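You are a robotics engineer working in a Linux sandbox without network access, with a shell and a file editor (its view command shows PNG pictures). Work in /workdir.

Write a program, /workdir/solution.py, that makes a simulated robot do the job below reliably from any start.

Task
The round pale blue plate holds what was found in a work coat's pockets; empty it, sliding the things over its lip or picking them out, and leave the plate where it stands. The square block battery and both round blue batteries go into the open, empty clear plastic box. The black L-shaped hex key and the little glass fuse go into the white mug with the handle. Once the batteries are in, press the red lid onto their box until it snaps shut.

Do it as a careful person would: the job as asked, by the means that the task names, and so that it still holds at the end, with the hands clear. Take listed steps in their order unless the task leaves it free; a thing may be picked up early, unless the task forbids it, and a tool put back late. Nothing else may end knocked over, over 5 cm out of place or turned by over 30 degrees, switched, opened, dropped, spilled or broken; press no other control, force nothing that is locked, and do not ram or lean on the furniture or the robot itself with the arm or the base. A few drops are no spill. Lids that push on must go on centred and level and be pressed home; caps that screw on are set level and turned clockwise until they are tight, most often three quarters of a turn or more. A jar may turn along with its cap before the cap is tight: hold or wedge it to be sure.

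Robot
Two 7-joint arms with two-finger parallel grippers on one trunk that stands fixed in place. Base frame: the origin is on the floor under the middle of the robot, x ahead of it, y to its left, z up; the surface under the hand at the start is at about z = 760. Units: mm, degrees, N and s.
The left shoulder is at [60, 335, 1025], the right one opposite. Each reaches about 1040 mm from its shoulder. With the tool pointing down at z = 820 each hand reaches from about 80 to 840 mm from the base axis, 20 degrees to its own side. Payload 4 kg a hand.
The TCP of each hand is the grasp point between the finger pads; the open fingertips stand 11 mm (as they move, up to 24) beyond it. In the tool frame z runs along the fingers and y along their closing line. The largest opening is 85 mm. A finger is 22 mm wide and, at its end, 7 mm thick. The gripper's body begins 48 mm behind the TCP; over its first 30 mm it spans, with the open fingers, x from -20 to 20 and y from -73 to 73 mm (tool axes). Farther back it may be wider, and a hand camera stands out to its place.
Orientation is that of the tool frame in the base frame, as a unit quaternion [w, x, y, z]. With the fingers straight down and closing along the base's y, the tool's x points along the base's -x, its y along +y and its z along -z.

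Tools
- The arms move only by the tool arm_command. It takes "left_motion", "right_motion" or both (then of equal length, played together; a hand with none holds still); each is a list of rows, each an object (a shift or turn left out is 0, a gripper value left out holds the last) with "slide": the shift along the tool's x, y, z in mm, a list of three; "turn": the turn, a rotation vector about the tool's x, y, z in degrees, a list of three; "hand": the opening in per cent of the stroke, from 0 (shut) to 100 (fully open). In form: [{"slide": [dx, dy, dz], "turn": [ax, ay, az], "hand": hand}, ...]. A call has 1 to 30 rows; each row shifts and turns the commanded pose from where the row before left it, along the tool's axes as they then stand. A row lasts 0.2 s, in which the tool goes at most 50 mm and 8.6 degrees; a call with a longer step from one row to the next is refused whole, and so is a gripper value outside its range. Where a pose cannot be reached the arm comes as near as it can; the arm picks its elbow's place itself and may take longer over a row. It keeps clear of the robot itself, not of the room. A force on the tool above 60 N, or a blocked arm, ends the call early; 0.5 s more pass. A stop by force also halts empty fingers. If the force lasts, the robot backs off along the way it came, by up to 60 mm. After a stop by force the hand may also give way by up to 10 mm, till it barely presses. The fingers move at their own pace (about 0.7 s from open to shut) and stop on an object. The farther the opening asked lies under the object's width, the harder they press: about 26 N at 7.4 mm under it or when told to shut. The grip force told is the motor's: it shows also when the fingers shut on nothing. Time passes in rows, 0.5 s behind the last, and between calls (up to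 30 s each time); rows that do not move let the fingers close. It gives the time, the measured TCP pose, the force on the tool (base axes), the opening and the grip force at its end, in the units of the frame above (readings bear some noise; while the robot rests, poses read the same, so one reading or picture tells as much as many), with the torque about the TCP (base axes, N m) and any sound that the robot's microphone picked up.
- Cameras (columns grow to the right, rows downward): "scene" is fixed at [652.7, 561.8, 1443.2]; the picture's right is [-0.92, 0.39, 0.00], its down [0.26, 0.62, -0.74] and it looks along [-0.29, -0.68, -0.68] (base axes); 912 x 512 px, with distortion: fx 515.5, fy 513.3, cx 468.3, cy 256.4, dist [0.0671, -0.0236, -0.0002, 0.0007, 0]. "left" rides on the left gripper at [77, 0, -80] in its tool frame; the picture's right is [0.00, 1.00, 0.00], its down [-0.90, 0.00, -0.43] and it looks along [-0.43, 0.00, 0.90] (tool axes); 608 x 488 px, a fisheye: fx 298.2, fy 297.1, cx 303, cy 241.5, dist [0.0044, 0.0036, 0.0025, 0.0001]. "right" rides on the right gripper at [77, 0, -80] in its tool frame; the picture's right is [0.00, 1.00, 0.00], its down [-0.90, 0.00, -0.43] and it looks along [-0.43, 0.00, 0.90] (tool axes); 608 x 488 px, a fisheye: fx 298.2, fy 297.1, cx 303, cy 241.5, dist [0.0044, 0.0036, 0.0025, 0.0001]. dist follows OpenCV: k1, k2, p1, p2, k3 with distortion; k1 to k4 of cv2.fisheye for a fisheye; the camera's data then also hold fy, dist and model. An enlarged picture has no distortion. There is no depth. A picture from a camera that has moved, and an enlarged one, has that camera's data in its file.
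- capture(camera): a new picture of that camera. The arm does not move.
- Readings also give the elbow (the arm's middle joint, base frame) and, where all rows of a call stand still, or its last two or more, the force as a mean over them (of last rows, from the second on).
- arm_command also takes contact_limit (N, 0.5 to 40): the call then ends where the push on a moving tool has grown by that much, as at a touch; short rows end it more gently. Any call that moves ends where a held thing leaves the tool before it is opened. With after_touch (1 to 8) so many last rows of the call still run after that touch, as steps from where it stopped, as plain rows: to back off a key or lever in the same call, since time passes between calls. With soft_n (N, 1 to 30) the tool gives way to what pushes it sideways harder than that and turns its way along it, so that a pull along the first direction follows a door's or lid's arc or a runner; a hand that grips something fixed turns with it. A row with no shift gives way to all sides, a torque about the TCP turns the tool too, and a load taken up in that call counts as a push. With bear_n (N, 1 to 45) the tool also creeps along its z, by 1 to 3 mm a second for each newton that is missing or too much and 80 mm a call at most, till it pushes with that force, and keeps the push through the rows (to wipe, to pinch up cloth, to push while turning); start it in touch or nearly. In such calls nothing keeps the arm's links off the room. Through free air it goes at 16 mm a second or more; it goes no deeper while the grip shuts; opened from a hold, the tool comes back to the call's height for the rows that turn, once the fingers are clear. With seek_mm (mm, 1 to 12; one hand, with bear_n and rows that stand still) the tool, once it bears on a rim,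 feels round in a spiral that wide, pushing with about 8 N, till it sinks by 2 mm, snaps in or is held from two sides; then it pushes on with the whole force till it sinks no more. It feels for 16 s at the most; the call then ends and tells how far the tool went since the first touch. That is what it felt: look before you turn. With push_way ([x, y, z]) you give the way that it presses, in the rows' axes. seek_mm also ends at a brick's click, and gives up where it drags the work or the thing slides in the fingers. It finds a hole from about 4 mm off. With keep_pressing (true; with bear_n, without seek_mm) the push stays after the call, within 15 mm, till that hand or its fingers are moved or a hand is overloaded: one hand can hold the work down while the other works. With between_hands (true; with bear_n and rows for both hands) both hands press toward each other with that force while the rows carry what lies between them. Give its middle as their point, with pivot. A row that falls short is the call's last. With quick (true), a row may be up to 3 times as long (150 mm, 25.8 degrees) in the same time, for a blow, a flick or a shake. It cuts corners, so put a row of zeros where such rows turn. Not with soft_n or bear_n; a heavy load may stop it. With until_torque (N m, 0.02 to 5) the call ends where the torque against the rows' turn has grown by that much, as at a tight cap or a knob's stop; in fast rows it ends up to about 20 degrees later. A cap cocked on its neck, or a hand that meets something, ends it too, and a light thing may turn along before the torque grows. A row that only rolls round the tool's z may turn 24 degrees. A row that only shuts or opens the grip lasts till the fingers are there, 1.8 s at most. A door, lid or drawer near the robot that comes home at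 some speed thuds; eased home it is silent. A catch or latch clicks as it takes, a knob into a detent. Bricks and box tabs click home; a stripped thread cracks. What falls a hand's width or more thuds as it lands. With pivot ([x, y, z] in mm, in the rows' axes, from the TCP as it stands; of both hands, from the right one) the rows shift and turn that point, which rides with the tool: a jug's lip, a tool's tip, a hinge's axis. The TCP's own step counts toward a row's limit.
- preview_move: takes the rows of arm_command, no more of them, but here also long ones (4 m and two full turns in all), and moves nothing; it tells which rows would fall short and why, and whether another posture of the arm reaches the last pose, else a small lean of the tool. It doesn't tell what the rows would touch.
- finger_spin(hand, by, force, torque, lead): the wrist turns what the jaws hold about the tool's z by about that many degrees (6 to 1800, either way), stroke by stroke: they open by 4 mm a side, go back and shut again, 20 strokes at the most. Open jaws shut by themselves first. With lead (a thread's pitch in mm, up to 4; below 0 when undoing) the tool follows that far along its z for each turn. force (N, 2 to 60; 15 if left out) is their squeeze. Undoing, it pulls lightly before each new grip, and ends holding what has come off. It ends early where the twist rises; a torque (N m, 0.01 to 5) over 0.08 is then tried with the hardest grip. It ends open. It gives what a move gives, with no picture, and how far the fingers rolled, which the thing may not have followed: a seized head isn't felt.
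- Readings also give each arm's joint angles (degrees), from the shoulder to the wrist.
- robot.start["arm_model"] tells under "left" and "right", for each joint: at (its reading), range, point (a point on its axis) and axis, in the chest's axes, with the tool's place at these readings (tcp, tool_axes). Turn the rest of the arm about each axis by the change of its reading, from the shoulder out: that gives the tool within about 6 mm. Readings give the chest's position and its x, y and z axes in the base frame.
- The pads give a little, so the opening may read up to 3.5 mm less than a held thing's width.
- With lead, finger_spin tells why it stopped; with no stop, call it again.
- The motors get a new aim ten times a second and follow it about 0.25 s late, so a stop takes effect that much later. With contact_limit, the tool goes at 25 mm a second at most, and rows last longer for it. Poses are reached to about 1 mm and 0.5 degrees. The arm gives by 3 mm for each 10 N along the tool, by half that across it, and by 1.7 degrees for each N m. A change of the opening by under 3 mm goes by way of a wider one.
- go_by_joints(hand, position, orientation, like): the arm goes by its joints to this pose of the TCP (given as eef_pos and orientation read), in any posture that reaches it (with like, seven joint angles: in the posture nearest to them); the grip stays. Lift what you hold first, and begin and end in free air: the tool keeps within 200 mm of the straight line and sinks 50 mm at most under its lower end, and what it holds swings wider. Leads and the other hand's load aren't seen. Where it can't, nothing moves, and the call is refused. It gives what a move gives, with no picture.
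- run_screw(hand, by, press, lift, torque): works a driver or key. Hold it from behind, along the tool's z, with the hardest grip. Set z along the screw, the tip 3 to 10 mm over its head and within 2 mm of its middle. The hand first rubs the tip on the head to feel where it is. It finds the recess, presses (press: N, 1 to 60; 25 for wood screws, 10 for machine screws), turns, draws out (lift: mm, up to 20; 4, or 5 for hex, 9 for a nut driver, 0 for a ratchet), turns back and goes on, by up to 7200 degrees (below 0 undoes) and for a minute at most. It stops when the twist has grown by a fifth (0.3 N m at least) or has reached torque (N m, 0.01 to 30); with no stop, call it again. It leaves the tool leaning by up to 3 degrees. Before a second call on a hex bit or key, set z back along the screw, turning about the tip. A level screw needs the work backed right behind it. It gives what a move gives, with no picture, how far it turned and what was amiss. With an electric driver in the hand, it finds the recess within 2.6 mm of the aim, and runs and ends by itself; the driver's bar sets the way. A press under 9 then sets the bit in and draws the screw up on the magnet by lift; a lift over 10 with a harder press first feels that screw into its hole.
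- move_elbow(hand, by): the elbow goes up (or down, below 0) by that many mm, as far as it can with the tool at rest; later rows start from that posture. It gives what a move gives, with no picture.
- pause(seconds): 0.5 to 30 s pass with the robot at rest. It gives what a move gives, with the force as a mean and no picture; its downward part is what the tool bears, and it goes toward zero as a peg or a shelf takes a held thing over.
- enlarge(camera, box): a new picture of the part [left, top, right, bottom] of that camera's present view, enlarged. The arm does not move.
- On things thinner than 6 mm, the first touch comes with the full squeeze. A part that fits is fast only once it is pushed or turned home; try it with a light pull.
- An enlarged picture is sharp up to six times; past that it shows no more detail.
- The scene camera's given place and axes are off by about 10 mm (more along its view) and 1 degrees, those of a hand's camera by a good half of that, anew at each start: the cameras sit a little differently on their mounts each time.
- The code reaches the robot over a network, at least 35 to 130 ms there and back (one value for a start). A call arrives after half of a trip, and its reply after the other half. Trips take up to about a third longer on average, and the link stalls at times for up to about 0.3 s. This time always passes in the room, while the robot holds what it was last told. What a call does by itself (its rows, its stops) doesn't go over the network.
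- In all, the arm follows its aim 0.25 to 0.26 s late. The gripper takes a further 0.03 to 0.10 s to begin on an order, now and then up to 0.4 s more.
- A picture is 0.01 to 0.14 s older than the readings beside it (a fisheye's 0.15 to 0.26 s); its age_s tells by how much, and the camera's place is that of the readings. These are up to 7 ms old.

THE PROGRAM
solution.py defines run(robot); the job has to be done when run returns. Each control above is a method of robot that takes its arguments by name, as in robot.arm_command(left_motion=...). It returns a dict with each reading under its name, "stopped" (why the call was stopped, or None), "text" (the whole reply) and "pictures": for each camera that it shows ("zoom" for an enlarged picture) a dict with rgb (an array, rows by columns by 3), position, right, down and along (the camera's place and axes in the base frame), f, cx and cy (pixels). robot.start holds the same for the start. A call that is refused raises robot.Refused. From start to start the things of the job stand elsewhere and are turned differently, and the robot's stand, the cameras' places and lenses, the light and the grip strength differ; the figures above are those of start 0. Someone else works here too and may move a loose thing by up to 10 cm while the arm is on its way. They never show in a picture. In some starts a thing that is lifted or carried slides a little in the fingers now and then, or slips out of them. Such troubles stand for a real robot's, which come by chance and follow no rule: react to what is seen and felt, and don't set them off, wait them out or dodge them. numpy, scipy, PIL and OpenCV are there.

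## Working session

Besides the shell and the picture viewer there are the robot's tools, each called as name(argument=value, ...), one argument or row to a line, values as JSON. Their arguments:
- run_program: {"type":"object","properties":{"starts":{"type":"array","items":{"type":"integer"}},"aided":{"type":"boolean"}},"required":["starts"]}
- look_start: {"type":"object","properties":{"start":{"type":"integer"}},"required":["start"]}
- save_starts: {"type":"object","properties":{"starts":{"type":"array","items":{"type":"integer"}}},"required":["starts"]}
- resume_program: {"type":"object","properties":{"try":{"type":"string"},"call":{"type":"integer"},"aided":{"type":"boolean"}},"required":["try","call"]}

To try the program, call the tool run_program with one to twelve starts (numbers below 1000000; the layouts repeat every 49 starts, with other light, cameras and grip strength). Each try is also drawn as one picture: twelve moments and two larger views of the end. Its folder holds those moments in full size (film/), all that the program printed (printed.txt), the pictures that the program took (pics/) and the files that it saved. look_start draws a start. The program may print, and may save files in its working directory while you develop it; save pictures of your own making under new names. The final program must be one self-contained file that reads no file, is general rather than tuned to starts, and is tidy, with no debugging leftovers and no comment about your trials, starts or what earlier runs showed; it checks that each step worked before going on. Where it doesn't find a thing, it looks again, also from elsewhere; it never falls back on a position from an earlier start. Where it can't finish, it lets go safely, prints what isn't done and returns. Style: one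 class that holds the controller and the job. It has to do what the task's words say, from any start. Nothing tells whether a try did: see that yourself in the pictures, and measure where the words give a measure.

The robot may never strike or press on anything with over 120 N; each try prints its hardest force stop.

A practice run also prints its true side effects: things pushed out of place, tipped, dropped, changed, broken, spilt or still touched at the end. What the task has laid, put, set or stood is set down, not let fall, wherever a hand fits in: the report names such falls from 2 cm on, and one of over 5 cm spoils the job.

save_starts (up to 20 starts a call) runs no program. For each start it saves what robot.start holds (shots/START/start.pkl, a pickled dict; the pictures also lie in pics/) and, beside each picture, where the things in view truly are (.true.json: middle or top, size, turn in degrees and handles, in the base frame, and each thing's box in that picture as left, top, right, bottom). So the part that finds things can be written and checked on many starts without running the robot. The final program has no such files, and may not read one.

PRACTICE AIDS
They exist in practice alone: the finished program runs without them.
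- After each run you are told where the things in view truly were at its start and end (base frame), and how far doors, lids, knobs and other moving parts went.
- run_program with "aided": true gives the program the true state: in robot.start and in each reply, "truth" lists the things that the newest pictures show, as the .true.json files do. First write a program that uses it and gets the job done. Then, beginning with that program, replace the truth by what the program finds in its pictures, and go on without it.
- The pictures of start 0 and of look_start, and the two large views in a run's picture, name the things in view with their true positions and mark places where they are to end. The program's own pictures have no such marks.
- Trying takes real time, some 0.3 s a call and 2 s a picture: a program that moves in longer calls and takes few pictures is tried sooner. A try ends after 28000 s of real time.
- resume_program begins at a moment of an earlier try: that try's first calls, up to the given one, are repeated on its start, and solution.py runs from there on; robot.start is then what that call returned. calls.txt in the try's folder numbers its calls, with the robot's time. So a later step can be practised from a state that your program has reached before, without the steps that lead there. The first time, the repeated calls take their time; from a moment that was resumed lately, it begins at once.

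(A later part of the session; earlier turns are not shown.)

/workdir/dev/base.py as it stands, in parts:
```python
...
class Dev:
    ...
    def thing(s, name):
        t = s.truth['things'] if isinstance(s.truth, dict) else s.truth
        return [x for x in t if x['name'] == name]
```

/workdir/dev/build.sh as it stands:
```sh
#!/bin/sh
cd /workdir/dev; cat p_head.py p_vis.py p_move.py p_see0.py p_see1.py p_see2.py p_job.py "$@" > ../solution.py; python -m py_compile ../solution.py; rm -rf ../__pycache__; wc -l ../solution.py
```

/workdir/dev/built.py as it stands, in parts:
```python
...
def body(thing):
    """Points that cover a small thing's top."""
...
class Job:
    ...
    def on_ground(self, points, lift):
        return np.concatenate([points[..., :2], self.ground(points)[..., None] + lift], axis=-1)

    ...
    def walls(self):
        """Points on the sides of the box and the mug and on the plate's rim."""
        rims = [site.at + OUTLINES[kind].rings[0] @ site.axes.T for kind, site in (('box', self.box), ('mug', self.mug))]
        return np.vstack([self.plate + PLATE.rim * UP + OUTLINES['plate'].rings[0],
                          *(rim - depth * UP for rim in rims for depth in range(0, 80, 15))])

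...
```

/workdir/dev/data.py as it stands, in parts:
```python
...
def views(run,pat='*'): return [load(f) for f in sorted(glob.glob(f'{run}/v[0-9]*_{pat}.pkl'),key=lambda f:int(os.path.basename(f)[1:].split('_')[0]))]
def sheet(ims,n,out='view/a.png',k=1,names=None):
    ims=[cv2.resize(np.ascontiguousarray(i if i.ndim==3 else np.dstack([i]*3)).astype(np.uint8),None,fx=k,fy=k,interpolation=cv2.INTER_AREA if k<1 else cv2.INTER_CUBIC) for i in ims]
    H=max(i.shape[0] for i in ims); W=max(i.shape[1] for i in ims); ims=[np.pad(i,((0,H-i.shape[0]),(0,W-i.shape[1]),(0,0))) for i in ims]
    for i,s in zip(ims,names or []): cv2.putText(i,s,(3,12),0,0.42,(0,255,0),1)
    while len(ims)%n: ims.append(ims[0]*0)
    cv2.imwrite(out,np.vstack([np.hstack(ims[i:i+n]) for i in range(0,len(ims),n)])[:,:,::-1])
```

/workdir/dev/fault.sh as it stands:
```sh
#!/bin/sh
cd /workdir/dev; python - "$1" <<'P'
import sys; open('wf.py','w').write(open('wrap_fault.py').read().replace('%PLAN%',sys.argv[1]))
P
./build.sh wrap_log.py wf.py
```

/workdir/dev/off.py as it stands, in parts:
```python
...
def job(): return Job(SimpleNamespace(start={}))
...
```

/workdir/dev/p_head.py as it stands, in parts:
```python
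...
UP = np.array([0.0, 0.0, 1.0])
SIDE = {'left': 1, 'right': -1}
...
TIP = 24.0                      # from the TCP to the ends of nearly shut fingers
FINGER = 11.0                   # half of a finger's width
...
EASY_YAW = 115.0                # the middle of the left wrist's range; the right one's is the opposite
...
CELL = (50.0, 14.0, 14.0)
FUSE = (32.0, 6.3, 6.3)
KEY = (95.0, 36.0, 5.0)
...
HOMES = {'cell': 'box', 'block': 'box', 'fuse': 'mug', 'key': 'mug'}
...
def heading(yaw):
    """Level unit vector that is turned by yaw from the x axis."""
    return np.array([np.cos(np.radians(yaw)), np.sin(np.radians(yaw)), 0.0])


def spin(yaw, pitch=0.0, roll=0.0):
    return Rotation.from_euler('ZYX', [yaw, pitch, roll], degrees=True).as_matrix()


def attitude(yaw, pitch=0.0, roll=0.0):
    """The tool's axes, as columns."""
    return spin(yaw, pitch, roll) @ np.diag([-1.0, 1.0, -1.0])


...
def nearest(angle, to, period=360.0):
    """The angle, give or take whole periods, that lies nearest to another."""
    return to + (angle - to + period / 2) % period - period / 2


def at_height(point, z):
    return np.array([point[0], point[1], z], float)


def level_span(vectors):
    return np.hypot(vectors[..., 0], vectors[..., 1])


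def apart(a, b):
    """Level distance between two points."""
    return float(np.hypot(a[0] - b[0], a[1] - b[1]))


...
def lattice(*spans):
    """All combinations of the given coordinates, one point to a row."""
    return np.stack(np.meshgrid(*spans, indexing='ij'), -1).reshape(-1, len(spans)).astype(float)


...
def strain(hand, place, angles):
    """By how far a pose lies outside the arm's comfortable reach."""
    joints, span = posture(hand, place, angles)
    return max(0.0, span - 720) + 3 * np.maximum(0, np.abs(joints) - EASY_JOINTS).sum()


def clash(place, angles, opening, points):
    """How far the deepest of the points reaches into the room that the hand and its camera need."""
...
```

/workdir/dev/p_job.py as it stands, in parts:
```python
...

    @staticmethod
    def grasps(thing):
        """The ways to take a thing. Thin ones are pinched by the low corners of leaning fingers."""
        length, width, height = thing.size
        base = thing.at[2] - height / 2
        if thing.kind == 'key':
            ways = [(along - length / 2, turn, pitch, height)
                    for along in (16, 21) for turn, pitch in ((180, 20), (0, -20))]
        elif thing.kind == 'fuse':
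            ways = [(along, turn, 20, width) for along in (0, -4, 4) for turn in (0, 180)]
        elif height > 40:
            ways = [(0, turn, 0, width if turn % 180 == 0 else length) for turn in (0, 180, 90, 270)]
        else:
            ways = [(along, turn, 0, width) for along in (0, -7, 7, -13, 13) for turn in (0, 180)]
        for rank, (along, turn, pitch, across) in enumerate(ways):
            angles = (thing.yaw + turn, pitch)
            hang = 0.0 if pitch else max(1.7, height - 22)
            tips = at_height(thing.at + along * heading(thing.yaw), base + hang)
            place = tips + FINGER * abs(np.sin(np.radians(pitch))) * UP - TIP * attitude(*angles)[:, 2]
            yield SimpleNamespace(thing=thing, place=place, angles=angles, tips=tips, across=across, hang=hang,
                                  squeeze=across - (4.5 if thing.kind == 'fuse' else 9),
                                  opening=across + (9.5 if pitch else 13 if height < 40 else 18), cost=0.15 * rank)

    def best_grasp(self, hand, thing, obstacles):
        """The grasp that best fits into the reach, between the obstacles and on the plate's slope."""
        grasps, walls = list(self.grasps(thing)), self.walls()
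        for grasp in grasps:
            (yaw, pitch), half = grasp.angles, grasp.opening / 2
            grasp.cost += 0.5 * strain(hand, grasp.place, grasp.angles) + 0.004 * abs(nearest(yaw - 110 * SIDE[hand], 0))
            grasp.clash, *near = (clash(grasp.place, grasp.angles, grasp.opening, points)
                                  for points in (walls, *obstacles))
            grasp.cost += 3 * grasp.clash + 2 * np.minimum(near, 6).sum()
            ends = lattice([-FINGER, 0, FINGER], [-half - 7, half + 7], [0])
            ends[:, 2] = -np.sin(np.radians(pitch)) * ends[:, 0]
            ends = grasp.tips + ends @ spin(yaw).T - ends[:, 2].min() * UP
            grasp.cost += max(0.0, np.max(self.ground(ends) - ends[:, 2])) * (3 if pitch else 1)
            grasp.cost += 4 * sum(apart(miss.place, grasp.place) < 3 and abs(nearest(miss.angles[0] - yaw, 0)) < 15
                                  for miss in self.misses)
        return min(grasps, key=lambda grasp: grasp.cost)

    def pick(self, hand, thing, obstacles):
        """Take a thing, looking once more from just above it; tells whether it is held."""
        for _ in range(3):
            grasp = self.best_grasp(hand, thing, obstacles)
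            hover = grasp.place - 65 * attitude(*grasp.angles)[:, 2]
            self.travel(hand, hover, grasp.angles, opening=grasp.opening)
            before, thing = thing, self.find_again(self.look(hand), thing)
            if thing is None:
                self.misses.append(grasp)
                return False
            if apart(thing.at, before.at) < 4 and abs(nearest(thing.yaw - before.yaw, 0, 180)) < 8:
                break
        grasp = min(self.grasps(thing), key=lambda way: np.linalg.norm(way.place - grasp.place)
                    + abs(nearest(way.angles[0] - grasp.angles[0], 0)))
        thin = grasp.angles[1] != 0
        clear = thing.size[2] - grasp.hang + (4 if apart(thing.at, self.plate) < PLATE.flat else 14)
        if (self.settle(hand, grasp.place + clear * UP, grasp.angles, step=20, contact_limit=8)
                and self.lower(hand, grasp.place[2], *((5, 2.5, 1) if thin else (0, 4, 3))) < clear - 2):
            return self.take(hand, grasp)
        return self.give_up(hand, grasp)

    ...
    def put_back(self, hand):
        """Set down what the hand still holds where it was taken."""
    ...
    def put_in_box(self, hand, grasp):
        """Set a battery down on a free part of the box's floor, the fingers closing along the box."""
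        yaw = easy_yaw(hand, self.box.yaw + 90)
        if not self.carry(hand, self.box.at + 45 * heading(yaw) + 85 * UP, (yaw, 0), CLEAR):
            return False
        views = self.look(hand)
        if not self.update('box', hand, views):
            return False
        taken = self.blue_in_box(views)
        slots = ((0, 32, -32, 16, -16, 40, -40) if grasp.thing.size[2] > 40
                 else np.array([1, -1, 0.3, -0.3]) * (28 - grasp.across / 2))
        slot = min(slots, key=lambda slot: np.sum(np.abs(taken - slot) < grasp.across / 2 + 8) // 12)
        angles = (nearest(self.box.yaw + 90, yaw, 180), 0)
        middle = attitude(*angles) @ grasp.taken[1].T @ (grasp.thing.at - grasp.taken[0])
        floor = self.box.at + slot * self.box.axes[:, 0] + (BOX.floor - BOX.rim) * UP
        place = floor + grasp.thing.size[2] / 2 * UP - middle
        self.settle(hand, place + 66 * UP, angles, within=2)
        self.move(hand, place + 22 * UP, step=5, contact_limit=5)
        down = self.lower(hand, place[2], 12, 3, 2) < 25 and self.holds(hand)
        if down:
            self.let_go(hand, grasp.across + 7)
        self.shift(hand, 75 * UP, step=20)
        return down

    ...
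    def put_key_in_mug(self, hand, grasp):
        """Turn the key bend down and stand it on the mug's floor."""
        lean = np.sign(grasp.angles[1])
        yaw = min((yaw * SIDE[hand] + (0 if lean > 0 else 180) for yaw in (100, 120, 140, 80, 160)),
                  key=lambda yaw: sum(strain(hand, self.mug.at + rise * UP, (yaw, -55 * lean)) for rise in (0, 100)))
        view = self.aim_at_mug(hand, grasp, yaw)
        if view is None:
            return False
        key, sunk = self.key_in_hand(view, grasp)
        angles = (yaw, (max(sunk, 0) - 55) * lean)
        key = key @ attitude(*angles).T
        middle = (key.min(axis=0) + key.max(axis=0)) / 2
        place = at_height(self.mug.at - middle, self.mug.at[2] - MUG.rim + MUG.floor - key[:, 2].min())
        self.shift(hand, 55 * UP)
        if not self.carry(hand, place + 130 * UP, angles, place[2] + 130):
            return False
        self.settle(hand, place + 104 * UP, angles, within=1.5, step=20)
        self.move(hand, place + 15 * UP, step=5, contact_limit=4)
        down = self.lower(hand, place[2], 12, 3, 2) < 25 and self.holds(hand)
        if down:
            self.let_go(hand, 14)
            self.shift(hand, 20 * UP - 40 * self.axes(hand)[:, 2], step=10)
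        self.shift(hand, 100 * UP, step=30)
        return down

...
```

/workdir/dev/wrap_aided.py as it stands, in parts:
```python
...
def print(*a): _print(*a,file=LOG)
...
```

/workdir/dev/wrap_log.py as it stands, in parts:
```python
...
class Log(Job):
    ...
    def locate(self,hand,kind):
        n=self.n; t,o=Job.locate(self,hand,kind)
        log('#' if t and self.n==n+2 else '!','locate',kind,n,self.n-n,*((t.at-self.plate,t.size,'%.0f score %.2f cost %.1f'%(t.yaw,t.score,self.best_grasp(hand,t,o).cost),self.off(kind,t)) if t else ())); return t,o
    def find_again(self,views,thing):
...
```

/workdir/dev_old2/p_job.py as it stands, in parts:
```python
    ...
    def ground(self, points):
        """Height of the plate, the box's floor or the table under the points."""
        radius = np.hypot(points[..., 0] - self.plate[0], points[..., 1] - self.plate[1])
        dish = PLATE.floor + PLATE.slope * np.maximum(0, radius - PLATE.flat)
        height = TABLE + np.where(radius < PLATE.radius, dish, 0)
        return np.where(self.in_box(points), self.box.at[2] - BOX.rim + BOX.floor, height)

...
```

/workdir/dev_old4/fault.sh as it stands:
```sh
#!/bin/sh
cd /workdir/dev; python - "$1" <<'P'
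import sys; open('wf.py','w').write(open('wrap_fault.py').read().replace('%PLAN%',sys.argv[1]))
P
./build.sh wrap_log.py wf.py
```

```bash
cd /workdir/dev; cat > t17.py <<'P'
from off import *
V=views('../runs/031_start1010'); J=job(); s=V[-1].state; J.plate=s['plate']; J.box,J.mug=SimpleNamespace(**s['box']),SimpleNamespace(**s['mug']); W=J.walls()
def mk(thing,along,turn,pitch,across):
    angles=(thing.yaw+turn,pitch); tips=at_height(thing.at+along*heading(thing.yaw),thing.at[2]-thing.size[2]/2)
    place=tips+FINGER*abs(np.sin(np.radians(pitch)))*UP-TIP*attitude(*angles)[:,2]
    ends=lattice([-FINGER,0,FINGER],[-across/2-12,across/2+12],[0]); ends[:,2]=-np.sin(np.radians(pitch))*ends[:,0]; ends=tips+ends@spin(angles[0]).T-ends[:,2].min()*UP
    return clash(place,angles,across+9.5,W)
rng=np.random.default_rng(1)
SETS={'key':{'reg':[(-31,180,20,5),(-31,0,-20,5)],'+45':[(-31,180,45,5)],'+bend':[(26,0,20,5),(26,180,-20,5)],'+bend45':[(26,0,45,5)],'+mid':[(0,0,45,5),(0,180,45,5)]},
 'fuse':{'reg':[(0,0,20,6),(0,180,20,6)],'+45':[(0,0,45,6),(0,180,45,6)],'+ends':[(0,90,20,32),(0,270,20,32)]},
 'cell':{'reg':[(a,t,0,14) for a in(0,13,-13) for t in(0,180)],'+25':[(a,t,25,14) for a,t in((10,0),(-10,180))],'+45':[(a,t,45,14) for a,t in((10,0),(-10,180))],'+ends':[(0,90,20,50),(0,270,20,50)]}}
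for kind,size in(('key',KEY),('fuse',FUSE),('cell',CELL)):
  for site in('mug','box','plate'):
    R=[]
    while len(R)<150:
        c=J.plate if site=='plate' else getattr(J,site).at; at=at_height(c+rng.uniform(-170,170,3),760+size[2]/2)
        t=SimpleNamespace(kind=kind,size=size,at=at,yaw=rng.uniform(0,360),side=1); B=body(t)
        if level_span(B-J.mug.at).min()<41 or (level_span(B-J.plate).min()<105) or (np.abs((B-J.box.at)@J.box.axes)[:,:2]<[78,43]).all(axis=1).any(): continue
        if site=='plate' and apart(at,c)>170 or site=='mug' and apart(at,c)>130: continue
        R.append([min(mk(t,*w) for w in S) for S in SETS[kind].values()])
    R=np.minimum.accumulate(R,axis=1); print(kind,site,{k:'%d%%'%(100*(R[:,i]>6).mean()) for i,k in enumerate(SETS[kind])})
P
python t17.py
```

```text
key mug {'reg': '46%', '+45': '40%', '+bend': '2%', '+bend45': '2%', '+mid': '2%'}
key box {'reg': '26%', '+45': '24%', '+bend': '1%', '+bend45': '0%', '+mid': '0%'}
key plate {'reg': '29%', '+45': '27%', '+bend': '5%', '+bend45': '4%', '+mid': '4%'}
fuse mug {'reg': '21%', '+45': '6%', '+ends': '0%'}
fuse box {'reg': '13%', '+45': '8%', '+ends': '4%'}
fuse plate {'reg': '8%', '+45': '6%', '+ends': '3%'}
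cell mug {'reg': '34%', '+25': '8%', '+45': '0%', '+ends': '0%'}
cell box {'reg': '22%', '+25': '9%', '+45': '5%', '+ends': '0%'}
cell plate {'reg': '11%', '+25': '4%', '+45': '3%', '+ends': '0%'}
```

```bash
cd /workdir; grep -h '^# locate' runs/031_*/log.txt runs/029_*/log.txt | sed 's/.*locate \([a-z]*\).*cost \([0-9.]*\).*/\1 \2/' | sort -k1,1 -k2n | awk '{a[$1]=a[$1]" "$2} END{for(k in a) print k,a[k]}'; cd dev; python - <<'P'
def sub(f,a,b):
    s=open(f).read(); assert s.count(a)==1,(f,a,s.count(a)); open(f,'w').write(s.replace(a,b))
s=open('p_job.py').read(); i=s.index('    @staticmethod\n    def grasps'); j=s.index('    def pick(self')
s=s[:i]+'''    @staticmethod
    def grasps(thing):
        """The ways to take a thing, the best first. Leaning fingers pinch it with their low corners."""
        length, width, height = thing.size
        base, across = thing.at[2] - height / 2, height if thing.kind == 'key' else width
        if thing.kind == 'key':
            usual = [(along, turn, pitch) for along in (-31.5, -26.5) for turn, pitch in ((180, 20), (0, -20))]
            awkward = [(26, 0, 20), (26, 180, -20)]
        elif thing.kind == 'fuse':
            usual = list(product((0, -4, 4), (0, 180), [20]))
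            awkward = [(0, 0, 45), (0, 180, 45)]
        elif height > 40:
            usual, awkward = list(product([0], (0, 180, 90, 270), [0])), []
        else:
            usual = list(product((0, -7, 7, -13, 13), (0, 180), [0]))
            awkward = [(along, turn, pitch) for pitch in (25, 42) for along, turn in ((10, 0), (-10, 180))]
        for rank, (along, turn, pitch) in enumerate(usual + awkward):
            angles, span = (thing.yaw + turn, pitch), length if turn % 180 else across
            hang = 0.0 if pitch else max(1.7, height - 22)
            tips = at_height(thing.at + along * heading(thing.yaw), base + hang)
            yield SimpleNamespace(
                thing=thing, angles=angles, tips=tips, along=along, across=span, hang=hang,
                place=tips + FINGER * abs(np.sin(np.radians(pitch))) * UP - TIP * attitude(*angles)[:, 2],
                opening=span + (18 if height > 40 else 13 if HOMES[thing.kind] == 'box' else 9.5),
                squeeze=span - (4.5 if thing.kind == 'fuse' else 9), cost=0.15 * rank + 12 * (rank >= len(usual)))

    def best_grasp(self, hand, thing, obstacles):
        """The grasp that best fits into the reach, between the obstacles and on the plate's slope."""
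        grasps, walls = list(self.grasps(thing)), self.walls()
        for grasp in grasps:
            (yaw, pitch), half = grasp.angles, grasp.opening / 2
            grasp.clash, *near = (clash(grasp.place, grasp.angles, grasp.opening, points)
                                  for points in (walls, *obstacles))
            ends = lattice([-FINGER, 0, FINGER], [-half - 7, half + 7], [0])
            ends[:, 2] = -np.sin(np.radians(pitch)) * ends[:, 0]
            ends = grasp.tips + ends @ spin(yaw).T - ends[:, 2].min() * UP
            stilted = max(0.0, np.max(self.ground(ends) - ends[:, 2]))
            failed = sum(apart(miss.place, grasp.place) < 3 and abs(nearest(miss.angles[0] - yaw, 0)) < 15
                         for miss in self.misses)
            grasp.cost += (3 * grasp.clash + 2 * np.minimum(near, 6).sum() + (3 if pitch else 1) * stilted + 4 * failed
                           + 0.5 * strain(hand, grasp.place, grasp.angles)
                           + 0.004 * abs(nearest(yaw - EASY_YAW * SIDE[hand], 0)))
        return min(grasps, key=lambda grasp: grasp.cost)

'''+s[j:]
open('p_job.py','w').write(s)
sub('p_job.py','''            grasp = self.best_grasp(hand, thing, obstacles)
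''','''            grasp = self.best_grasp(hand, thing, obstacles)
            if grasp.clash > 18:
                return False
''')
sub('p_job.py','''        thin = grasp.angles[1] != 0
''','''        leaning = grasp.angles[1] != 0
''')
sub('p_job.py','if thin else','if leaning else')
sub('p_job.py','''        """Turn the key bend down and stand it on the mug's floor."""
''','''        """Turn the key bend down and stand it on the mug's floor. Held by its bend, it goes to the plate first."""
        if grasp.along > 0:
            grasp.place = grasp.place + self.on_ground(self.plate, KEY[2] / 2) - grasp.thing.at
            self.put_back(hand)
            return False
''')
P
grep -n "grasp = min(self.grasps" -A2 p_job.py
```

```text
key  0.3 0.3 0.3 0.3 0.3 0.3 0.3 0.3 0.3 0.3 0.3 0.3 0.3 0.3 0.3 0.3 0.3 0.3 0.3
cell  0.1 0.1 0.1 0.1 0.1 0.1 0.1 0.1 0.1 0.1 0.1 0.1 0.1 0.1 0.1 0.1 0.1 0.1 2.4 2.4 2.4 2.5 2.5 2.5 2.5 2.5 2.6 2.6 2.6 2.9 3.0 3.3 3.5 3.5 3.6 3.7
block  0.1 0.1 0.1 0.1 0.1 0.1 0.1 0.1 0.1 0.1 0.1 0.1 0.1 0.1 0.1 0.1 0.1 0.1 0.1
fuse  0.2 0.2 0.2 0.2 0.2 0.2 0.2 0.2 0.2 0.2 0.2 0.2 0.2 0.2 0.2 0.2 0.2 0.2
61:        grasp = min(self.grasps(thing), key=lambda way: np.linalg.norm(way.place - grasp.place)
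62-                    + abs(nearest(way.angles[0] - grasp.angles[0], 0)))
63-        leaning = grasp.angles[1] != 0
```

```bash
cd /workdir/dev; python - <<'P'
def sub(f,a,b):
    s=open(f).read(); assert s.count(a)==1,(f,a,s.count(a)); open(f,'w').write(s.replace(a,b))
sub('p_job.py','''                    + abs(nearest(way.angles[0] - grasp.angles[0], 0)))''','''                    + np.abs(nearest(np.subtract(way.angles, grasp.angles), 0)).sum())''')
sub('p_job.py','place + 66 * UP','place + 75 * UP')
sub('wrap_log.py',"""'%.0f score %.2f cost %.1f'%(t.yaw,t.score,self.best_grasp(hand,t,o).cost)""","""'%.0f score %.2f'%(t.yaw,t.score),(lambda g:'cost %.1f clash %.1f pitch %d along %d'%(g.cost,g.clash,g.angles[1],g.along))(self.best_grasp(hand,t,o))""")
P
./fault.sh "dict(drop=['cell','block','fuse','key','lid'],frac=[0.6,0.72,0.84],p=0.7)"
```

```text
1335 ../solution.py
```

run_program(
  starts=[12,1,7,29],
  aided=true,
)

```text
start 12: the program ran to its end; ended at 560 s after 385 calls; force stops 0; side effects: none; picture: runs/037_start12/film.png
truly, at the start (base frame, mm): block battery middle [579.0, -53.0, 788.0], turned -90.0 degrees; food box middle [655.0, 289.0, 797.0], turned -96.0 degrees; aa battery middle [528.0, 6.0, 771.0], turned -94.0 degrees; aa battery middle [497.0, -32.0, 772.0], turned -88.0 degrees; glass fuse middle [589.0, 17.0, 767.0], turned -90.0 degrees; mug middle [480.0, -341.0, 807.0], turned -19.0 degrees; hex key middle [551.0, -20.0, 767.0], turned 0.0 degrees; precision screwdriver middle [427.0, 184.0, 772.0], turned 10.0 degrees; cross bit middle [424.0, 242.0, 775.0], turned 10.0 degrees; screwdriver swivel cap middle [430.0, 117.0, 769.0], turned to 0.0 degrees (shut 0.0, open 360.0); old toothbrush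 middle [448.0, 251.0, 771.0], turned -79.0 degrees; thin black cable middle [473.0, 100.0, 763.0]; tweezer leaf middle [490.0, 311.0, 767.0], turned to 3.2 degrees (shut 3.0, open 0.0); bent tweezers middle [495.0, 319.0, 763.0], turned 41.0 degrees; black extension lead middle [601.0, 122.0, 765.0]; plate middle [547.0, -18.0, 774.0], turned -90.0 degrees
truly, at the end (base frame, mm): food box middle [656.0, 289.0, 796.0], turned -96.0 degrees; glass fuse middle [458.0, -337.0, 770.0], turned -97.0 degrees; mug middle [480.0, -341.0, 807.0], turned -19.0 degrees; hex key middle [461.0, -339.0, 811.0], turned 81.0 degrees; charging port plate middle [447.0, 382.0, 769.0], turned -90.0 degrees; speaker module middle [444.0, 397.0, 767.0], turned -90.0 degrees; screen flex cable middle [494.0, 378.0, 770.0], turned -90.0 degrees; board flex cable middle [493.0, 399.0, 770.0], turned -90.0 degrees; phone battery middle [495.0, 397.0, 768.0], turned -90.0 degrees; sensor ribbon middle [511.0, 453.0, 775.0]; tweezer leaf middle [490.0, 311.0, 767.0], turned to 3.2 degrees (shut 3.0, open 0.0); bent tweezers middle [495.0, 319.0, 763.0], turned 41.0 degrees; opened phone middle [507.0, 397.0, 767.0], turned -90.0 degrees; cross bit middle [424.0, 242.0, 775.0], turned 10.0 degrees; old toothbrush middle [448.0, 251.0, 771.0], turned -79.0 degrees; flex bracket middle [536.0, 388.0, 770.0], turned -90.0 degrees
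truly, parts that move: screwdriver swivel cap turns from 0 (shut) to 360 (open) degrees: 0 at the start, 0 to 0 on the way, 0 at the end; tweezer leaf turns from 3 (shut) to 0 (open) degrees: 3.2 at the start, 3.2 to 3.2 on the way, 3.2 at the end; kitchen scale tare button slides from 0 (shut) to 2 (open) mm: -0 at the start, -0 to -0 on the way, -0 at the end; battery plug turns from 0 (shut) to 80 (open) degrees: -0 at the start, -0 to -0 on the way, -0 at the end; syringe plunger slides from 0 (shut) to 42 (open) mm: -0 at the start, -0 to -0 on the way, -0 at the end
Done.

start 1: the program ran to its end; ended at 812 s after 539 calls; force stops 0; side effects: none; picture: runs/037_start1/film.png
truly, at the start (base frame, mm): block battery middle [379.0, -53.0, 788.0], turned -90.0 degrees; food box middle [440.0, 290.0, 797.0], turned -90.0 degrees; aa battery middle [328.0, 6.0, 771.0], turned -94.0 degrees; aa battery middle [297.0, -32.0, 772.0], turned -88.0 degrees; glass fuse middle [389.0, 17.0, 767.0], turned -90.0 degrees; mug middle [261.0, -233.0, 807.0], turned 27.0 degrees; hex key middle [351.0, -20.0, 767.0], turned 0.0 degrees; lid middle [560.0, -100.0, 778.0], turned -90.0 degrees; plate middle [347.0, -18.0, 774.0], turned -90.0 degrees; extension lead coupler middle [482.0, 29.0, 768.0], turned -57.0 degrees; kitchen scale middle [570.0, -290.0, 769.0], turned -90.0 degrees; kitchen scale tare button middle [484.0, -345.0, 779.0], slid to -0.0 (shut 0.0, open 2.0); spudger middle [564.0, 362.0, 762.0], turned -81.0 degrees; flex bracket middle [336.0, 388.0, 770.0], turned -90.0 degrees; extension lead plug middle [523.0, 61.0, 768.0], turned -51.0 degrees; used cotton swab middle [409.0, 437.0, 765.0], turned -69.0 degrees
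truly, at the end (base frame, mm): block battery middle [449.0, 293.0, 785.0], turned -89.0 degrees; food box middle [440.0, 292.0, 796.0], turned -92.0 degrees; mug middle [261.0, -233.0, 807.0], turned 27.0 degrees; hex key middle [279.0, -163.0, 762.0], turned 53.0 degrees; lid middle [440.0, 292.0, 826.0], turned -92.0 degrees; kitchen scale tare button middle [484.0, -345.0, 779.0], slid to -0.0 (shut 0.0, open 2.0); flex bracket middle [336.0, 388.0, 770.0], turned -90.0 degrees; battery bracket middle [339.0, 421.0, 770.0], turned -90.0 degrees; silicone repair mat middle [368.0, 428.0, 763.0], turned -90.0 degrees; opened phone middle [307.0, 397.0, 767.0], turned -90.0 degrees; sensor ribbon middle [311.0, 453.0, 775.0]; screen flex cable middle [294.0, 378.0, 770.0], turned -90.0 degrees; board flex cable middle [293.0, 399.0, 770.0], turned -90.0 degrees; phone battery middle [295.0, 397.0, 768.0], turned -90.0 degrees; used cotton swab middle [370.0, 498.0, 765.0], turned 147.0 degrees; tweezer leaf middle [290.0, 311.0, 767.0], turned to 3.2 degrees (shut 3.0, open 0.0)
truly, parts that move: kitchen scale tare button slides from 0 (shut) to 2 (open) mm: -0 at the start, -0 to -0 on the way, -0 at the end; tweezer leaf turns from 3 (shut) to 0 (open) degrees: 3.2 at the start, 3.2 to 3.2 on the way, 3.2 at the end; screwdriver swivel cap turns from 0 (shut) to 360 (open) degrees: 0 at the start, 0 to 0 on the way, 0 at the end; syringe plunger slides from 0 (shut) to 42 (open) mm: -0 at the start, -0 to -0 on the way, -0 at the end
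Not done: the hex key into the mug

start 7: the program ran to its end; ended at 777 s after 512 calls; force stops 0; side effects: hex key on the floor; picture: runs/037_start7/film.png
truly, at the start (base frame, mm): block battery middle [379.0, -53.0, 788.0], turned -90.0 degrees; food box middle [440.0, 290.0, 797.0], turned -90.0 degrees; aa battery middle [328.0, 6.0, 771.0], turned -94.0 degrees; aa battery middle [297.0, -32.0, 772.0], turned -88.0 degrees; glass fuse middle [389.0, 17.0, 767.0], turned -90.0 degrees; mug middle [355.0, -308.0, 807.0], turned -60.0 degrees; hex key middle [351.0, -20.0, 767.0], turned 0.0 degrees; alcohol dispenser middle [640.0, 140.0, 801.0], turned -90.0 degrees; spudger middle [564.0, 362.0, 762.0], turned -81.0 degrees; clean cotton swab middle [623.0, 273.0, 762.0], turned -4.0 degrees; clean cotton swab middle [627.0, 256.0, 762.0], turned -7.0 degrees; black extension lead middle [401.0, 122.0, 765.0]; clean cotton swab middle [630.0, 241.0, 762.0], turned -10.0 degrees; extension lead plug middle [523.0, 61.0, 768.0], turned -51.0 degrees; flex bracket middle [336.0, 388.0, 770.0], turned -90.0 degrees; tweezer leaf middle [290.0, 311.0, 767.0], turned to 3.2 degrees (shut 3.0, open 0.0)
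truly, at the end (base frame, mm): block battery middle [446.0, 325.0, 779.0], turned 90.0 degrees; food box middle [440.0, 285.0, 796.0], turned -90.0 degrees; aa battery middle [445.0, 268.0, 777.0], turned 180.0 degrees; aa battery middle [442.0, 303.0, 777.0], turned 0.0 degrees; glass fuse middle [342.0, -302.0, 770.0], turned 81.0 degrees; mug middle [355.0, -308.0, 807.0], turned -60.0 degrees; lid middle [440.0, 285.0, 826.0], turned -90.0 degrees; kitchen scale tare button middle [484.0, -345.0, 779.0], slid to -0.0 (shut 0.0, open 2.0); flex bracket middle [336.0, 383.0, 770.0], turned -90.0 degrees; battery bracket middle [338.0, 417.0, 770.0], turned -90.0 degrees; silicone repair mat middle [368.0, 424.0, 763.0], turned -90.0 degrees; opened phone middle [307.0, 393.0, 767.0], turned -90.0 degrees; sensor ribbon middle [311.0, 448.0, 775.0]; screen flex cable middle [293.0, 373.0, 770.0], turned -90.0 degrees; board flex cable middle [293.0, 395.0, 770.0], turned -90.0 degrees; phone battery middle [295.0, 392.0, 768.0], turned -90.0 degrees
truly, parts that move: tweezer leaf turns from 3 (shut) to 0 (open) degrees: 3.2 at the start, 3.2 to 3.2 on the way, 3.2 at the end; kitchen scale tare button slides from 0 (shut) to 2 (open) mm: -0 at the start, -0 to -0 on the way, -0 at the end; screwdriver swivel cap turns from 0 (shut) to 360 (open) degrees: 0 at the start, 0 to 0 on the way, 0 at the end
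Not done: the hex key into the mug

start 29: the program ran to its end; ended at 611 s after 407 calls; force stops 0; side effects: none; picture: runs/037_start29/film.png
truly, at the start (base frame, mm): block battery middle [579.0, -53.0, 788.0], turned -90.0 degrees; food box middle [640.0, 290.0, 797.0], turned -90.0 degrees; aa battery middle [528.0, 6.0, 771.0], turned -94.0 degrees; aa battery middle [497.0, -32.0, 772.0], turned -88.0 degrees; glass fuse middle [589.0, 17.0, 767.0], turned -90.0 degrees; mug middle [515.0, -335.0, 807.0], turned -49.0 degrees; hex key middle [551.0, -20.0, 767.0], turned 0.0 degrees; white wire middle [422.0, -88.0, 762.0]; brown wire middle [429.0, -81.0, 762.0]; red wire tangle middle [409.0, -82.0, 762.0], turned -89.0 degrees; precision screwdriver middle [427.0, 184.0, 772.0], turned 10.0 degrees; cross bit middle [424.0, 242.0, 775.0], turned 10.0 degrees; screwdriver swivel cap middle [430.0, 117.0, 769.0], turned to 0.0 degrees (shut 0.0, open 360.0); old toothbrush middle [448.0, 251.0, 771.0], turned -79.0 degrees; thin black cable middle [473.0, 100.0, 763.0]; plate middle [547.0, -18.0, 774.0], turned -90.0 degrees
truly, at the end (base frame, mm): block battery middle [639.0, 244.0, 779.0], turned -97.0 degrees; food box middle [640.0, 291.0, 796.0], turned -90.0 degrees; aa battery middle [644.0, 271.0, 777.0], turned -2.0 degrees; aa battery middle [643.0, 301.0, 777.0], turned 0.0 degrees; glass fuse middle [498.0, -330.0, 770.0], turned -61.0 degrees; mug middle [513.0, -334.0, 807.0], turned -49.0 degrees; hex key middle [503.0, -324.0, 805.0], turned 77.0 degrees; charging port plate middle [446.0, 382.0, 769.0], turned -90.0 degrees; speaker module middle [444.0, 397.0, 767.0], turned -90.0 degrees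; screen flex cable middle [493.0, 378.0, 770.0], turned -90.0 degrees; board flex cable middle [493.0, 399.0, 770.0], turned -90.0 degrees; phone battery middle [495.0, 397.0, 768.0], turned -90.0 degrees; sensor ribbon middle [511.0, 453.0, 775.0]; tweezer leaf middle [490.0, 311.0, 767.0], turned to 3.2 degrees (shut 3.0, open 0.0); bent tweezers middle [495.0, 319.0, 763.0], turned 41.0 degrees; opened phone middle [507.0, 397.0, 767.0], turned -90.0 degrees
truly, parts that move: screwdriver swivel cap turns from 0 (shut) to 360 (open) degrees: 0 at the start, 0 to 0 on the way, 0 at the end; kitchen scale tare button slides from 0 (shut) to 2 (open) mm: -0 at the start, -0 to -0 on the way, -0 at the end; tweezer leaf turns from 3 (shut) to 0 (open) degrees: 3.2 at the start, 3.2 to 3.2 on the way, 3.2 at the end; syringe plunger slides from 0 (shut) to 42 (open) mm: -0 at the start, -0 to -0 on the way, -0 at the end
Done.
```

```bash
cd /workdir; for r in runs/037_*; do echo == $r; grep '^!' $r/log.txt | grep -v '^! lost\|^! lay_lid\|^! pick_lid False\|^! put_\|^! arrived' | cut -c1-190; done
```

```text
== runs/037_start1
! DROPPED cell 0.84 [ 36.8 261.7 155.3]
! locate cell 25 4 [-17.8 258.1   7. ] (50.0, 14.0, 14.0) -0 score 632.87 cost 4.7 clash -0.0 pitch 0 along -7 err [3.6 0.5] -0.0 tilt 141 z [763.0, 784.0]
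! DROPPED block 0.6 [ 41.7 170.3 154.8]
! locate block 36 4 [ 40.6 232.6   9. ] (48, 26, 18) 104 score 1380.81 cost 58.9 clash 10.9 pitch 25 along -10 err [-0.6 -0.8] 87.5 tilt 90 z [766.0, 785.0]
! DROPPED fuse 0.84 [ -79.2 -233.7  169.8]
! DROPPED key 0.6 [ -82.4 -176.2  170.2]
! locate key 51 4 [ -82.1 -136.3    2.5] (95.0, 36.0, 5.0) 53 score 0.49 cost 23.8 clash 3.7 pitch -20 along 26 err [1.1 0.3] 0.0 tilt 180 z [760.0, 765.0]
! again 55_pick_r
! pick False
! locate key 56 4 [ -82.  -136.4    2.5] (95.0, 36.0, 5.0) 53 score 0.45 cost 27.8 clash 3.7 pitch -20 along 26 err [1.1 0.3] 0.2 tilt 180 z [760.0, 765.0]
! again 60_pick_r
! pick False
! locate key 61 4 [ -81.9 -136.5    2.5] (95.0, 36.0, 5.0) 53 score 0.46 cost 31.6 clash 3.6 pitch -20 along 26 err [1.1 0.3] 0.1 tilt 180 z [760.0, 765.0]
! again 65_pick_r
! pick False
! locate key 66 4 [ -82.3 -137.     2.5] (95.0, 36.0, 5.0) 53 score 0.46 cost 33.9 clash 3.0 pitch -20 along 26 err [0.3 0.3] 0.0 tilt 180 z [760.0, 765.0]
! again 70_pick_r
! pick False
! locate key 71 4 [ -82.4 -136.8    2.5] (95.0, 36.0, 5.0) 53 score 0.46 cost 38.1 clash 3.1 pitch -20 along 26 err [0.3 0.4] 0.0 tilt 180 z [760.0, 765.0]
! again 75_pick_r
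! pick False
! locate key 76 4 [ -82.4 -136.8    2.5] (95.0, 36.0, 5.0) 53 score 0.46 cost 42.2 clash 3.1 pitch -20 along 26 err [0.3 0.4] 0.1 tilt 180 z [760.0, 765.0]
! again 80_pick_r
! pick False
! DROPPED lid 0.84 [147.1 294.3 155.4]
! update 82_look_for_lid_l lid False [536.3 281.3 790.4] 91.4 tilt 3.3 share 1.00 moved 40.5 err [0.7 0.3] 0.4 tilt 2 z [770.0, 793.0]
== runs/037_start12
! DROPPED cell 0.72 [ 39.7 231.  155.4]
! locate cell 25 4 [ 38.1 223.1   7. ] (50.0, 14.0, 14.0) 131 score 581.30 cost 33.0 clash 2.4 pitch 42 along 10 err [-2.7 -0.4] -1.7 tilt 39 z [763.0, 783.0]
! DROPPED block 0.72 [ 54.2 214.  154.6]
! locate block 37 4 [ 38.4 175.    9. ] (48, 26, 18) 91 score 1514.79 cost 12.1 clash -0.0 pitch 0 along 0 err [-2.  -0.4] 86.0 tilt 70 z [760.0, 793.0]
! DROPPED fuse 0.72 [ -49.3 -264.3  170.9]
! locate fuse 49 4 [   1.8 -312.7    3.1] (32.0, 6.3, 6.3) 38 score 0.91 cost 0.6 clash -0.0 pitch 20 along 0 err [-0.8 -0.6] -2.9 tilt 150 z [759.0, 767.0]
== runs/037_start29
! DROPPED cell 0.6 [ 20.8 194.2 155. ]
! locate cell 25 4 [ 22.1 193.2   7. ] (50.0, 14.0, 14.0) 147 score 390.87 cost 25.6 clash -0.0 pitch 25 along 10 err [-2.  0.] 0.0 tilt 17 z [758.0, 776.0]
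! DROPPED block 0.84 [ 45.7 252.3 155.5]
! locate block 36 4 [  6.9 237.5  13. ] (48, 18, 26) -20 score 1199.41 cost 11.3 clash -0.0 pitch 0 along -13 err [-2.   0.4] 82.7 tilt 90 z [766.0, 793.0]
! DROPPED key 0.72 [ -50.1 -266.6  169.3]
! locate key 52 4 [  51.4 -250.4    2.5] (95.0, 36.0, 5.0) 84 score 0.66 cost 12.8 clash -0.0 pitch -20 along 26 err [-1.5  0.9] -0.1 tilt 180 z [760.0, 765.0]
== runs/037_start7
! DROPPED cell 0.84 [ 36.9 261.8 155. ]
! locate cell 25 4 [-10.9 260.9   7. ] (50.0, 14.0, 14.0) -178 score 641.19 cost 8.9 clash -0.0 pitch 0 along -13 err [4.1 0.1] 0.0 tilt 167 z [765.0, 782.0]
! DROPPED block 0.84 [ 45.4 248.  154.9]
! locate block 36 4 [ 16.  251.4  13. ] (48, 18, 26) 11 score 1058.13 cost 12.4 clash -0.0 pitch 0 along 0 err [-0.5  0.4] 83.6 tilt 90 z [766.0, 793.0]
! DROPPED fuse 0.6 [  15.4 -191.1  169.7]
! locate fuse 48 4 [  32.3 -227.9    3.1] (32.0, 6.3, 6.3) 24 score 0.90 cost 23.7 clash -0.0 pitch 20 along 0 err [-0.5  0.8] -2.5 tilt 150 z [759.0, 767.0]
! DROPPED key 0.6 [ -21.6 -207.5  170.2]
! locate key 59 4 [ -58.5 -164.8    2.5] (95.0, 36.0, 5.0) 111 score 0.74 cost 12.9 clash -0.0 pitch -20 along 26 err [-0.8 -0.3] 0.5 tilt 0 z [760.0, 765.0]
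! locate key 70 10
! DROPPED lid 0.6 [153.9 185.6 154.8]
! update 81_look_for_lid_l lid False [544.  176.5 790.8] 112.0 tilt 2.3 share 0.97 moved 43.9 err [ 0.4 -0.1] 0.0 tilt 2 z [770.0, 793.0]
```

```bash
cd /workdir; grep -A62 'locate key 59' runs/037_start7/log.txt | cut -c1-170
```

```text
! locate key 59 4 [ -58.5 -164.8    2.5] (95.0, 36.0, 5.0) 111 score 0.74 cost 12.9 clash -0.0 pitch -20 along 26 err [-0.8 -0.3] 0.5 tilt 0 z [760.0, 765.0]
  530.5 r pick<f                     [ 370.9 -247.   916.5] [-90  20   0] w 85.3 g 0.1 Fz 0.2 
  531.9 r grip<pick                  [ 370.9 -247.   916.1] [-90  20   0] w 14.5 g 0.1 Fz 0.8 
  536.4 r swing<pick                 [ 269.4 -130.4  915.3] [-69 -20   0] w 14.5 g 0.1 Fz 0.3 
  537.6 r pick<f                     [ 269.  -129.1  845.7] [-69 -20   0] w 14.5 g 0.0 Fz 0.2 
# again 63_pick_r [-0.9  1.7  0. ] -0.2 score 0.50 err [ 1.1 -0. ] 0.3 tilt 0 z [760.0, 765.0]
  541.4 r settle<pick                [ 275.7 -151.4  806.4] [-69 -20   0] w 14.5 g 0.1 Fz -0.5 
  542.2 r settle<pick                [ 275.9 -150.1  805.5] [-69 -20   0] w 14.5 g 0.1 Fz 0.0 
  547.2 r lower<pick                 [ 276.3 -150.6  786.5] [-69 -20   0] w 14.5 g 0.0 Fz 1.3 the force on the tool changed by as much as w
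  548.2 r grip<take                  [ 276.3 -150.6  786.5] [-69 -20   0] w 6.5 g 38.5 Fz -1.0 
  549.6 r take<pick                  [ 276.5 -148.9  806.7] [-69 -20   0] w 6.5 g 38.0 Fz -0.8 
# pick True
  551.4 r carry<carry                [ 277.  -152.   962.6] [-70 -20   0] w 6.5 g 38.4 Fz -0.6 
  553.7 r swing<carry                [335.6  13.7 965.1] [-70 -20   0] w 6.5 g 38.1 Fz 0.5 
  555.3 r carry<carry                [336.8  15.4 829.5] [-70 -20   0] w 6.5 g 38.5 Fz -0.2 
  560.3 r lower<put_back             [337.   13.2 790.5] [-70 -20   0] w 6.5 g 37.8 Fz 0.2 the force on the tool changed by as much as w
  561.3 r grip<let_go                [337.   13.2 790.8] [-70 -20   0] w 14.9 g 0.0 Fz 0.7 
  562.7 r put_back<put_key_in_mug    [337.6  13.1 849.8] [-70 -20   0] w 14.9 g 0.1 Fz 0.2 
! put_key_in_mug False
  563.9 r look_down<arrived          [337.9  12.8 915.7] [-70 -20   0] w 14.9 g 0.0 Fz -0.4 
  565.7 r grip<look_down             [338.   12.8 915.4] [-70 -20   0] w 84.9 g 0.1 Fz -0.6 
  571.4 r swing<look_down            [ 361.  -335.1  923.8] [-70  20   0] w 84.9 g 0.0 Fz -0.6 
# update 64_arrived_r mug True [ 346.1 -292.9  855.2] -0.0 tilt 0.0 share 1.00 moved 0.6 err [-0.6 -0.2] 0.0 tilt 0 z [760.0, 855.0]
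! arrived key False {'box': 2288, 'mug': np.int64(182)}
  575.7 r swing<look_down            [ 347.9 -113.7  914.9] [-90  20   0] w 84.9 g 0.0 Fz -0.7 
  576.7 r look_down<look_twice       [ 347.6 -113.4  868.2] [-90  20   0] w 84.9 g 0.0 Fz -0.4 
  578.9 r look_down<look_twice       [ 347.7 -114.5  914. ] [-90  20   0] w 84.9 g 0.0 Fz 0.0 
  580.4 r swing<look_down            [392.4 -38.6 914.7] [-90  20   0] w 84.9 g 0.0 Fz -0.6 
  581.3 r look_down<look_twice       [392.5 -37.2 866.7] [-90  20   0] w 84.9 g 0.0 Fz 0.2 
# locate key 65 2 [ 1.9 -1.   6.8] (95.0, 36.0, 5.0) 110 score 0.79 cost 0.2 clash -0.0 pitch 20 along -31 err [-0.8  0.2] 0.1 tilt 0 z [764.0, 770.0]
  586.4 r pick<f                     [391.3 -38.2 917.5] [-90  20   0] w 84.9 g 0.1 Fz 0.9 
  587.8 r grip<pick                  [391.4 -38.  916. ] [-90  20   0] w 14.9 g 0.1 Fz -0.1 
  589.8 r swing<pick                 [370.3 -78.  914.9] [-70  20   0] w 14.9 g 0.1 Fz 0.2 
  591.0 r pick<f                     [372.  -78.9 852.6] [-70  20   0] w 14.9 g 0.1 Fz -0.1 
# again 67_pick_r [-0.2 -0.   0. ] 0.0 score 0.80 err [-0.8  0.4] 0.1 tilt 0 z [764.0, 770.0]
  595.1 r settle<pick                [360.6 -55.9 798.6] [-70  20   0] w 14.9 g 0.1 Fz 0.5 
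  595.9 r settle<pick                [362.4 -56.5 798.8] [-70  20   0] w 14.9 g 0.1 Fz 0.1 
  596.7 r settle<pick                [363.2 -57.4 800. ] [-70  20   0] w 14.9 g 0.0 Fz -0.2 
  599.8 r lower<pick                 [363.6 -57.4 790.5] [-70  20   0] w 14.9 g 0.0 Fz 0.3 the force on the tool changed by as much as w
  601.0 r grip<take                  [363.6 -57.4 790.6] [-70  20   0] w 5.6 g 37.7 Fz 0.0 
  602.4 r take<pick                  [364.6 -57.8 810.9] [-70  20   0] w 5.6 g 37.4 Fz 0.3 
# pick True
  603.8 r carry<carry                [364.6 -58.1 928.2] [-70  20   0] w 5.6 g 37.7 Fz -1.0 
  606.8 r swing<carry                [ 335.7 -352.4  930.2] [-100   20    0] w 5.6 g 37.7 Fz 0.0 
# update 68_aim_at_mug_r mug True [ 346.1 -293.3  854.9] -0.0 tilt 0.0 share 0.94 moved 0.4 err [-0.2 -0.4] 0.0 tilt 0 z [760.0, 855.0]
# key sunk 3 902.0 907.0 0 [904.0, 909.0]
  609.1 r put_key_in_mug<f           [ 332.7 -351.   987.4] [-100   20    0] w 5.6 g 37.8 Fz -0.2 
  614.0 r swing<carry                [ 327.5 -315.2  975.6] [-104  -39    0] w 0.1 g 32.1 Fz 0.6 the held thing left the tool; the commanded p heard: thud, thud
! lost key [ 327.5 -315.2  975.6] 0.1 ['carry', 'carry']
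! put_key_in_mug False
  615.6 r grip<look_down             [ 326.9 -317.2  975.7] [-104  -40    0] w 85.4 g 0.1 Fz -0.7 
  618.1 r look_down<arrived          [ 334.4 -336.1  923.2] [-104   20    0] w 85.4 g 0.1 Fz -0.1 
# update 69_arrived_r mug True [ 346.2 -293.1  855.1] 0.0 tilt 0.0 share 1.00 moved 0.2 err [-0.3 -0.2] 0.0 tilt 0 z [760.0, 855.0]
! arrived key False {'box': 2288, 'mug': np.int64(176)}
  622.2 r swing<look_down            [ 347.1 -113.2  914.6] [-90  20   0] w 85.4 g 0.0 Fz 0.2 
  623.2 r look_down<look_twice       [ 350.  -114.7  868.2] [-90  20   0] w 85.4 g 0.0 Fz -0.1 
  625.6 r look_down<look_twice       [ 350.3 -114.9  915.2] [-90  20   0] w 85.4 g 0.1 Fz 0.1 
  627.0 r swing<look_down            [392.9 -38.2 914.8] [-90  20   0] w 85.4 g 0.1 Fz 0.1 
  628.1 r look_down<look_twice       [393.5 -40.4 867.9] [-90  20   0] w 85.4 g 0.0 Fz -0.2 
  633.2 r look_down<look_twice       [393.5 -39.7 915. ] [-90  20   0] w 85.4 g 0.0 Fz 0.2 
  637.0 r swing<look_down            [ 331.3 -429.   915.2] [-90  20   0] w 85.4 g 0.1 Fz 0.5 
  637.8 r look_down<look_twice       [ 331.5 -428.4  889. ] [-90  20   0] w 85.4 g 0.0 Fz -0.9 
  639.8 r look_down<look_twice       [ 331.6 -427.6  913.6] [-90  20   0] w 85.4 g 0.1 Fz 0.7 
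```

```bash
cd /workdir; ls -d runs/02[4-9]* runs/03[01]* | sed 's/runs.//' | tr '\n' ' '; echo; grep -l 'left the tool' runs/02[4-9]*/log.txt runs/03*/log.txt | tr '\n' ' '; echo; for r in runs/02[6-9]* runs/031*; do grep -H '^! lost\|^! key sunk' $r/log.txt | cut -c6-120; done; cd dev; python -c "
from off import *
V=views('../runs/037_start7'); S=[v for v in V if v.tag[:2] in('68','69','76','78')]; sheet([v.rgb for v in S],2,'../view/a.png',0.8,[v.tag for v in S])"
```

```text
024_start12 024_start16 024_start4 024_start8 025_start107 025_start120 025_start133 025_start57 025_start59 025_start69 025_start76 025_start82 027_start107 027_start69 028_start1 028_start10 029_start104 029_start154 029_start2 029_start205 029_start256 029_start54 030_start12 030_start20 030_start25 030_start4 031_start1003 031_start1010 031_start1017 031_start1031 031_start1038 031_start1045 031_start1052 031_start1059 031_start1066 031_start1080 031_start1087 031_start1094 
runs/029_start104/log.txt runs/030_start12/log.txt runs/030_start20/log.txt runs/031_start1003/log.txt runs/037_start7/log.txt 
029_start104/log.txt:! lost lid [ 516.3 -100.4  915.4] 0.0 ['carry', 'lay_lid']
031_start1003/log.txt:! lost block [378.9 -54.8 835.1] 17.6 ['pick', 'f']
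031_start1003/log.txt:! lost key [315.6 -34.8 810.4] 0.0 ['pick', 'f']
031_start1003/log.txt:! lost lid [563.8 118.5 913. ] 0.3 ['carry', 'lay_lid']
```

View /workdir/view/a.png

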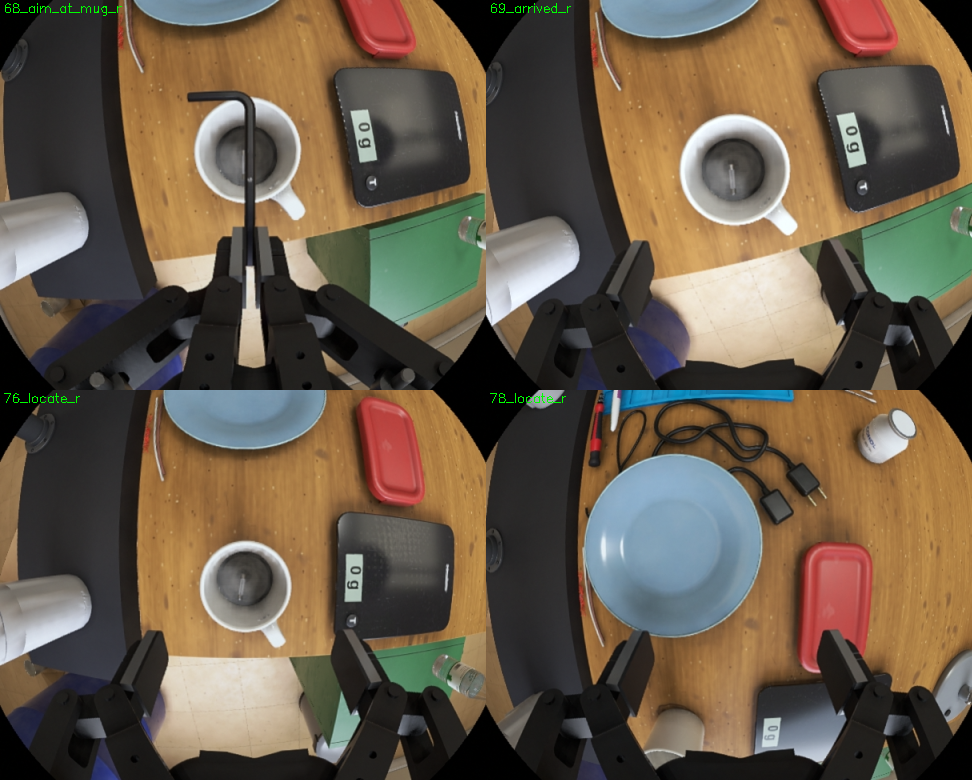

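```bash
cd /workdir/dev; python -c "
from off import *
V=views('../runs/037_start1'); S=[v for v in V if v.tag[:2] in('53','55')]; sheet([v.rgb for v in S],2,'../view/a.png',0.9,[v.tag for v in S])"
```

```text
(no output)
```

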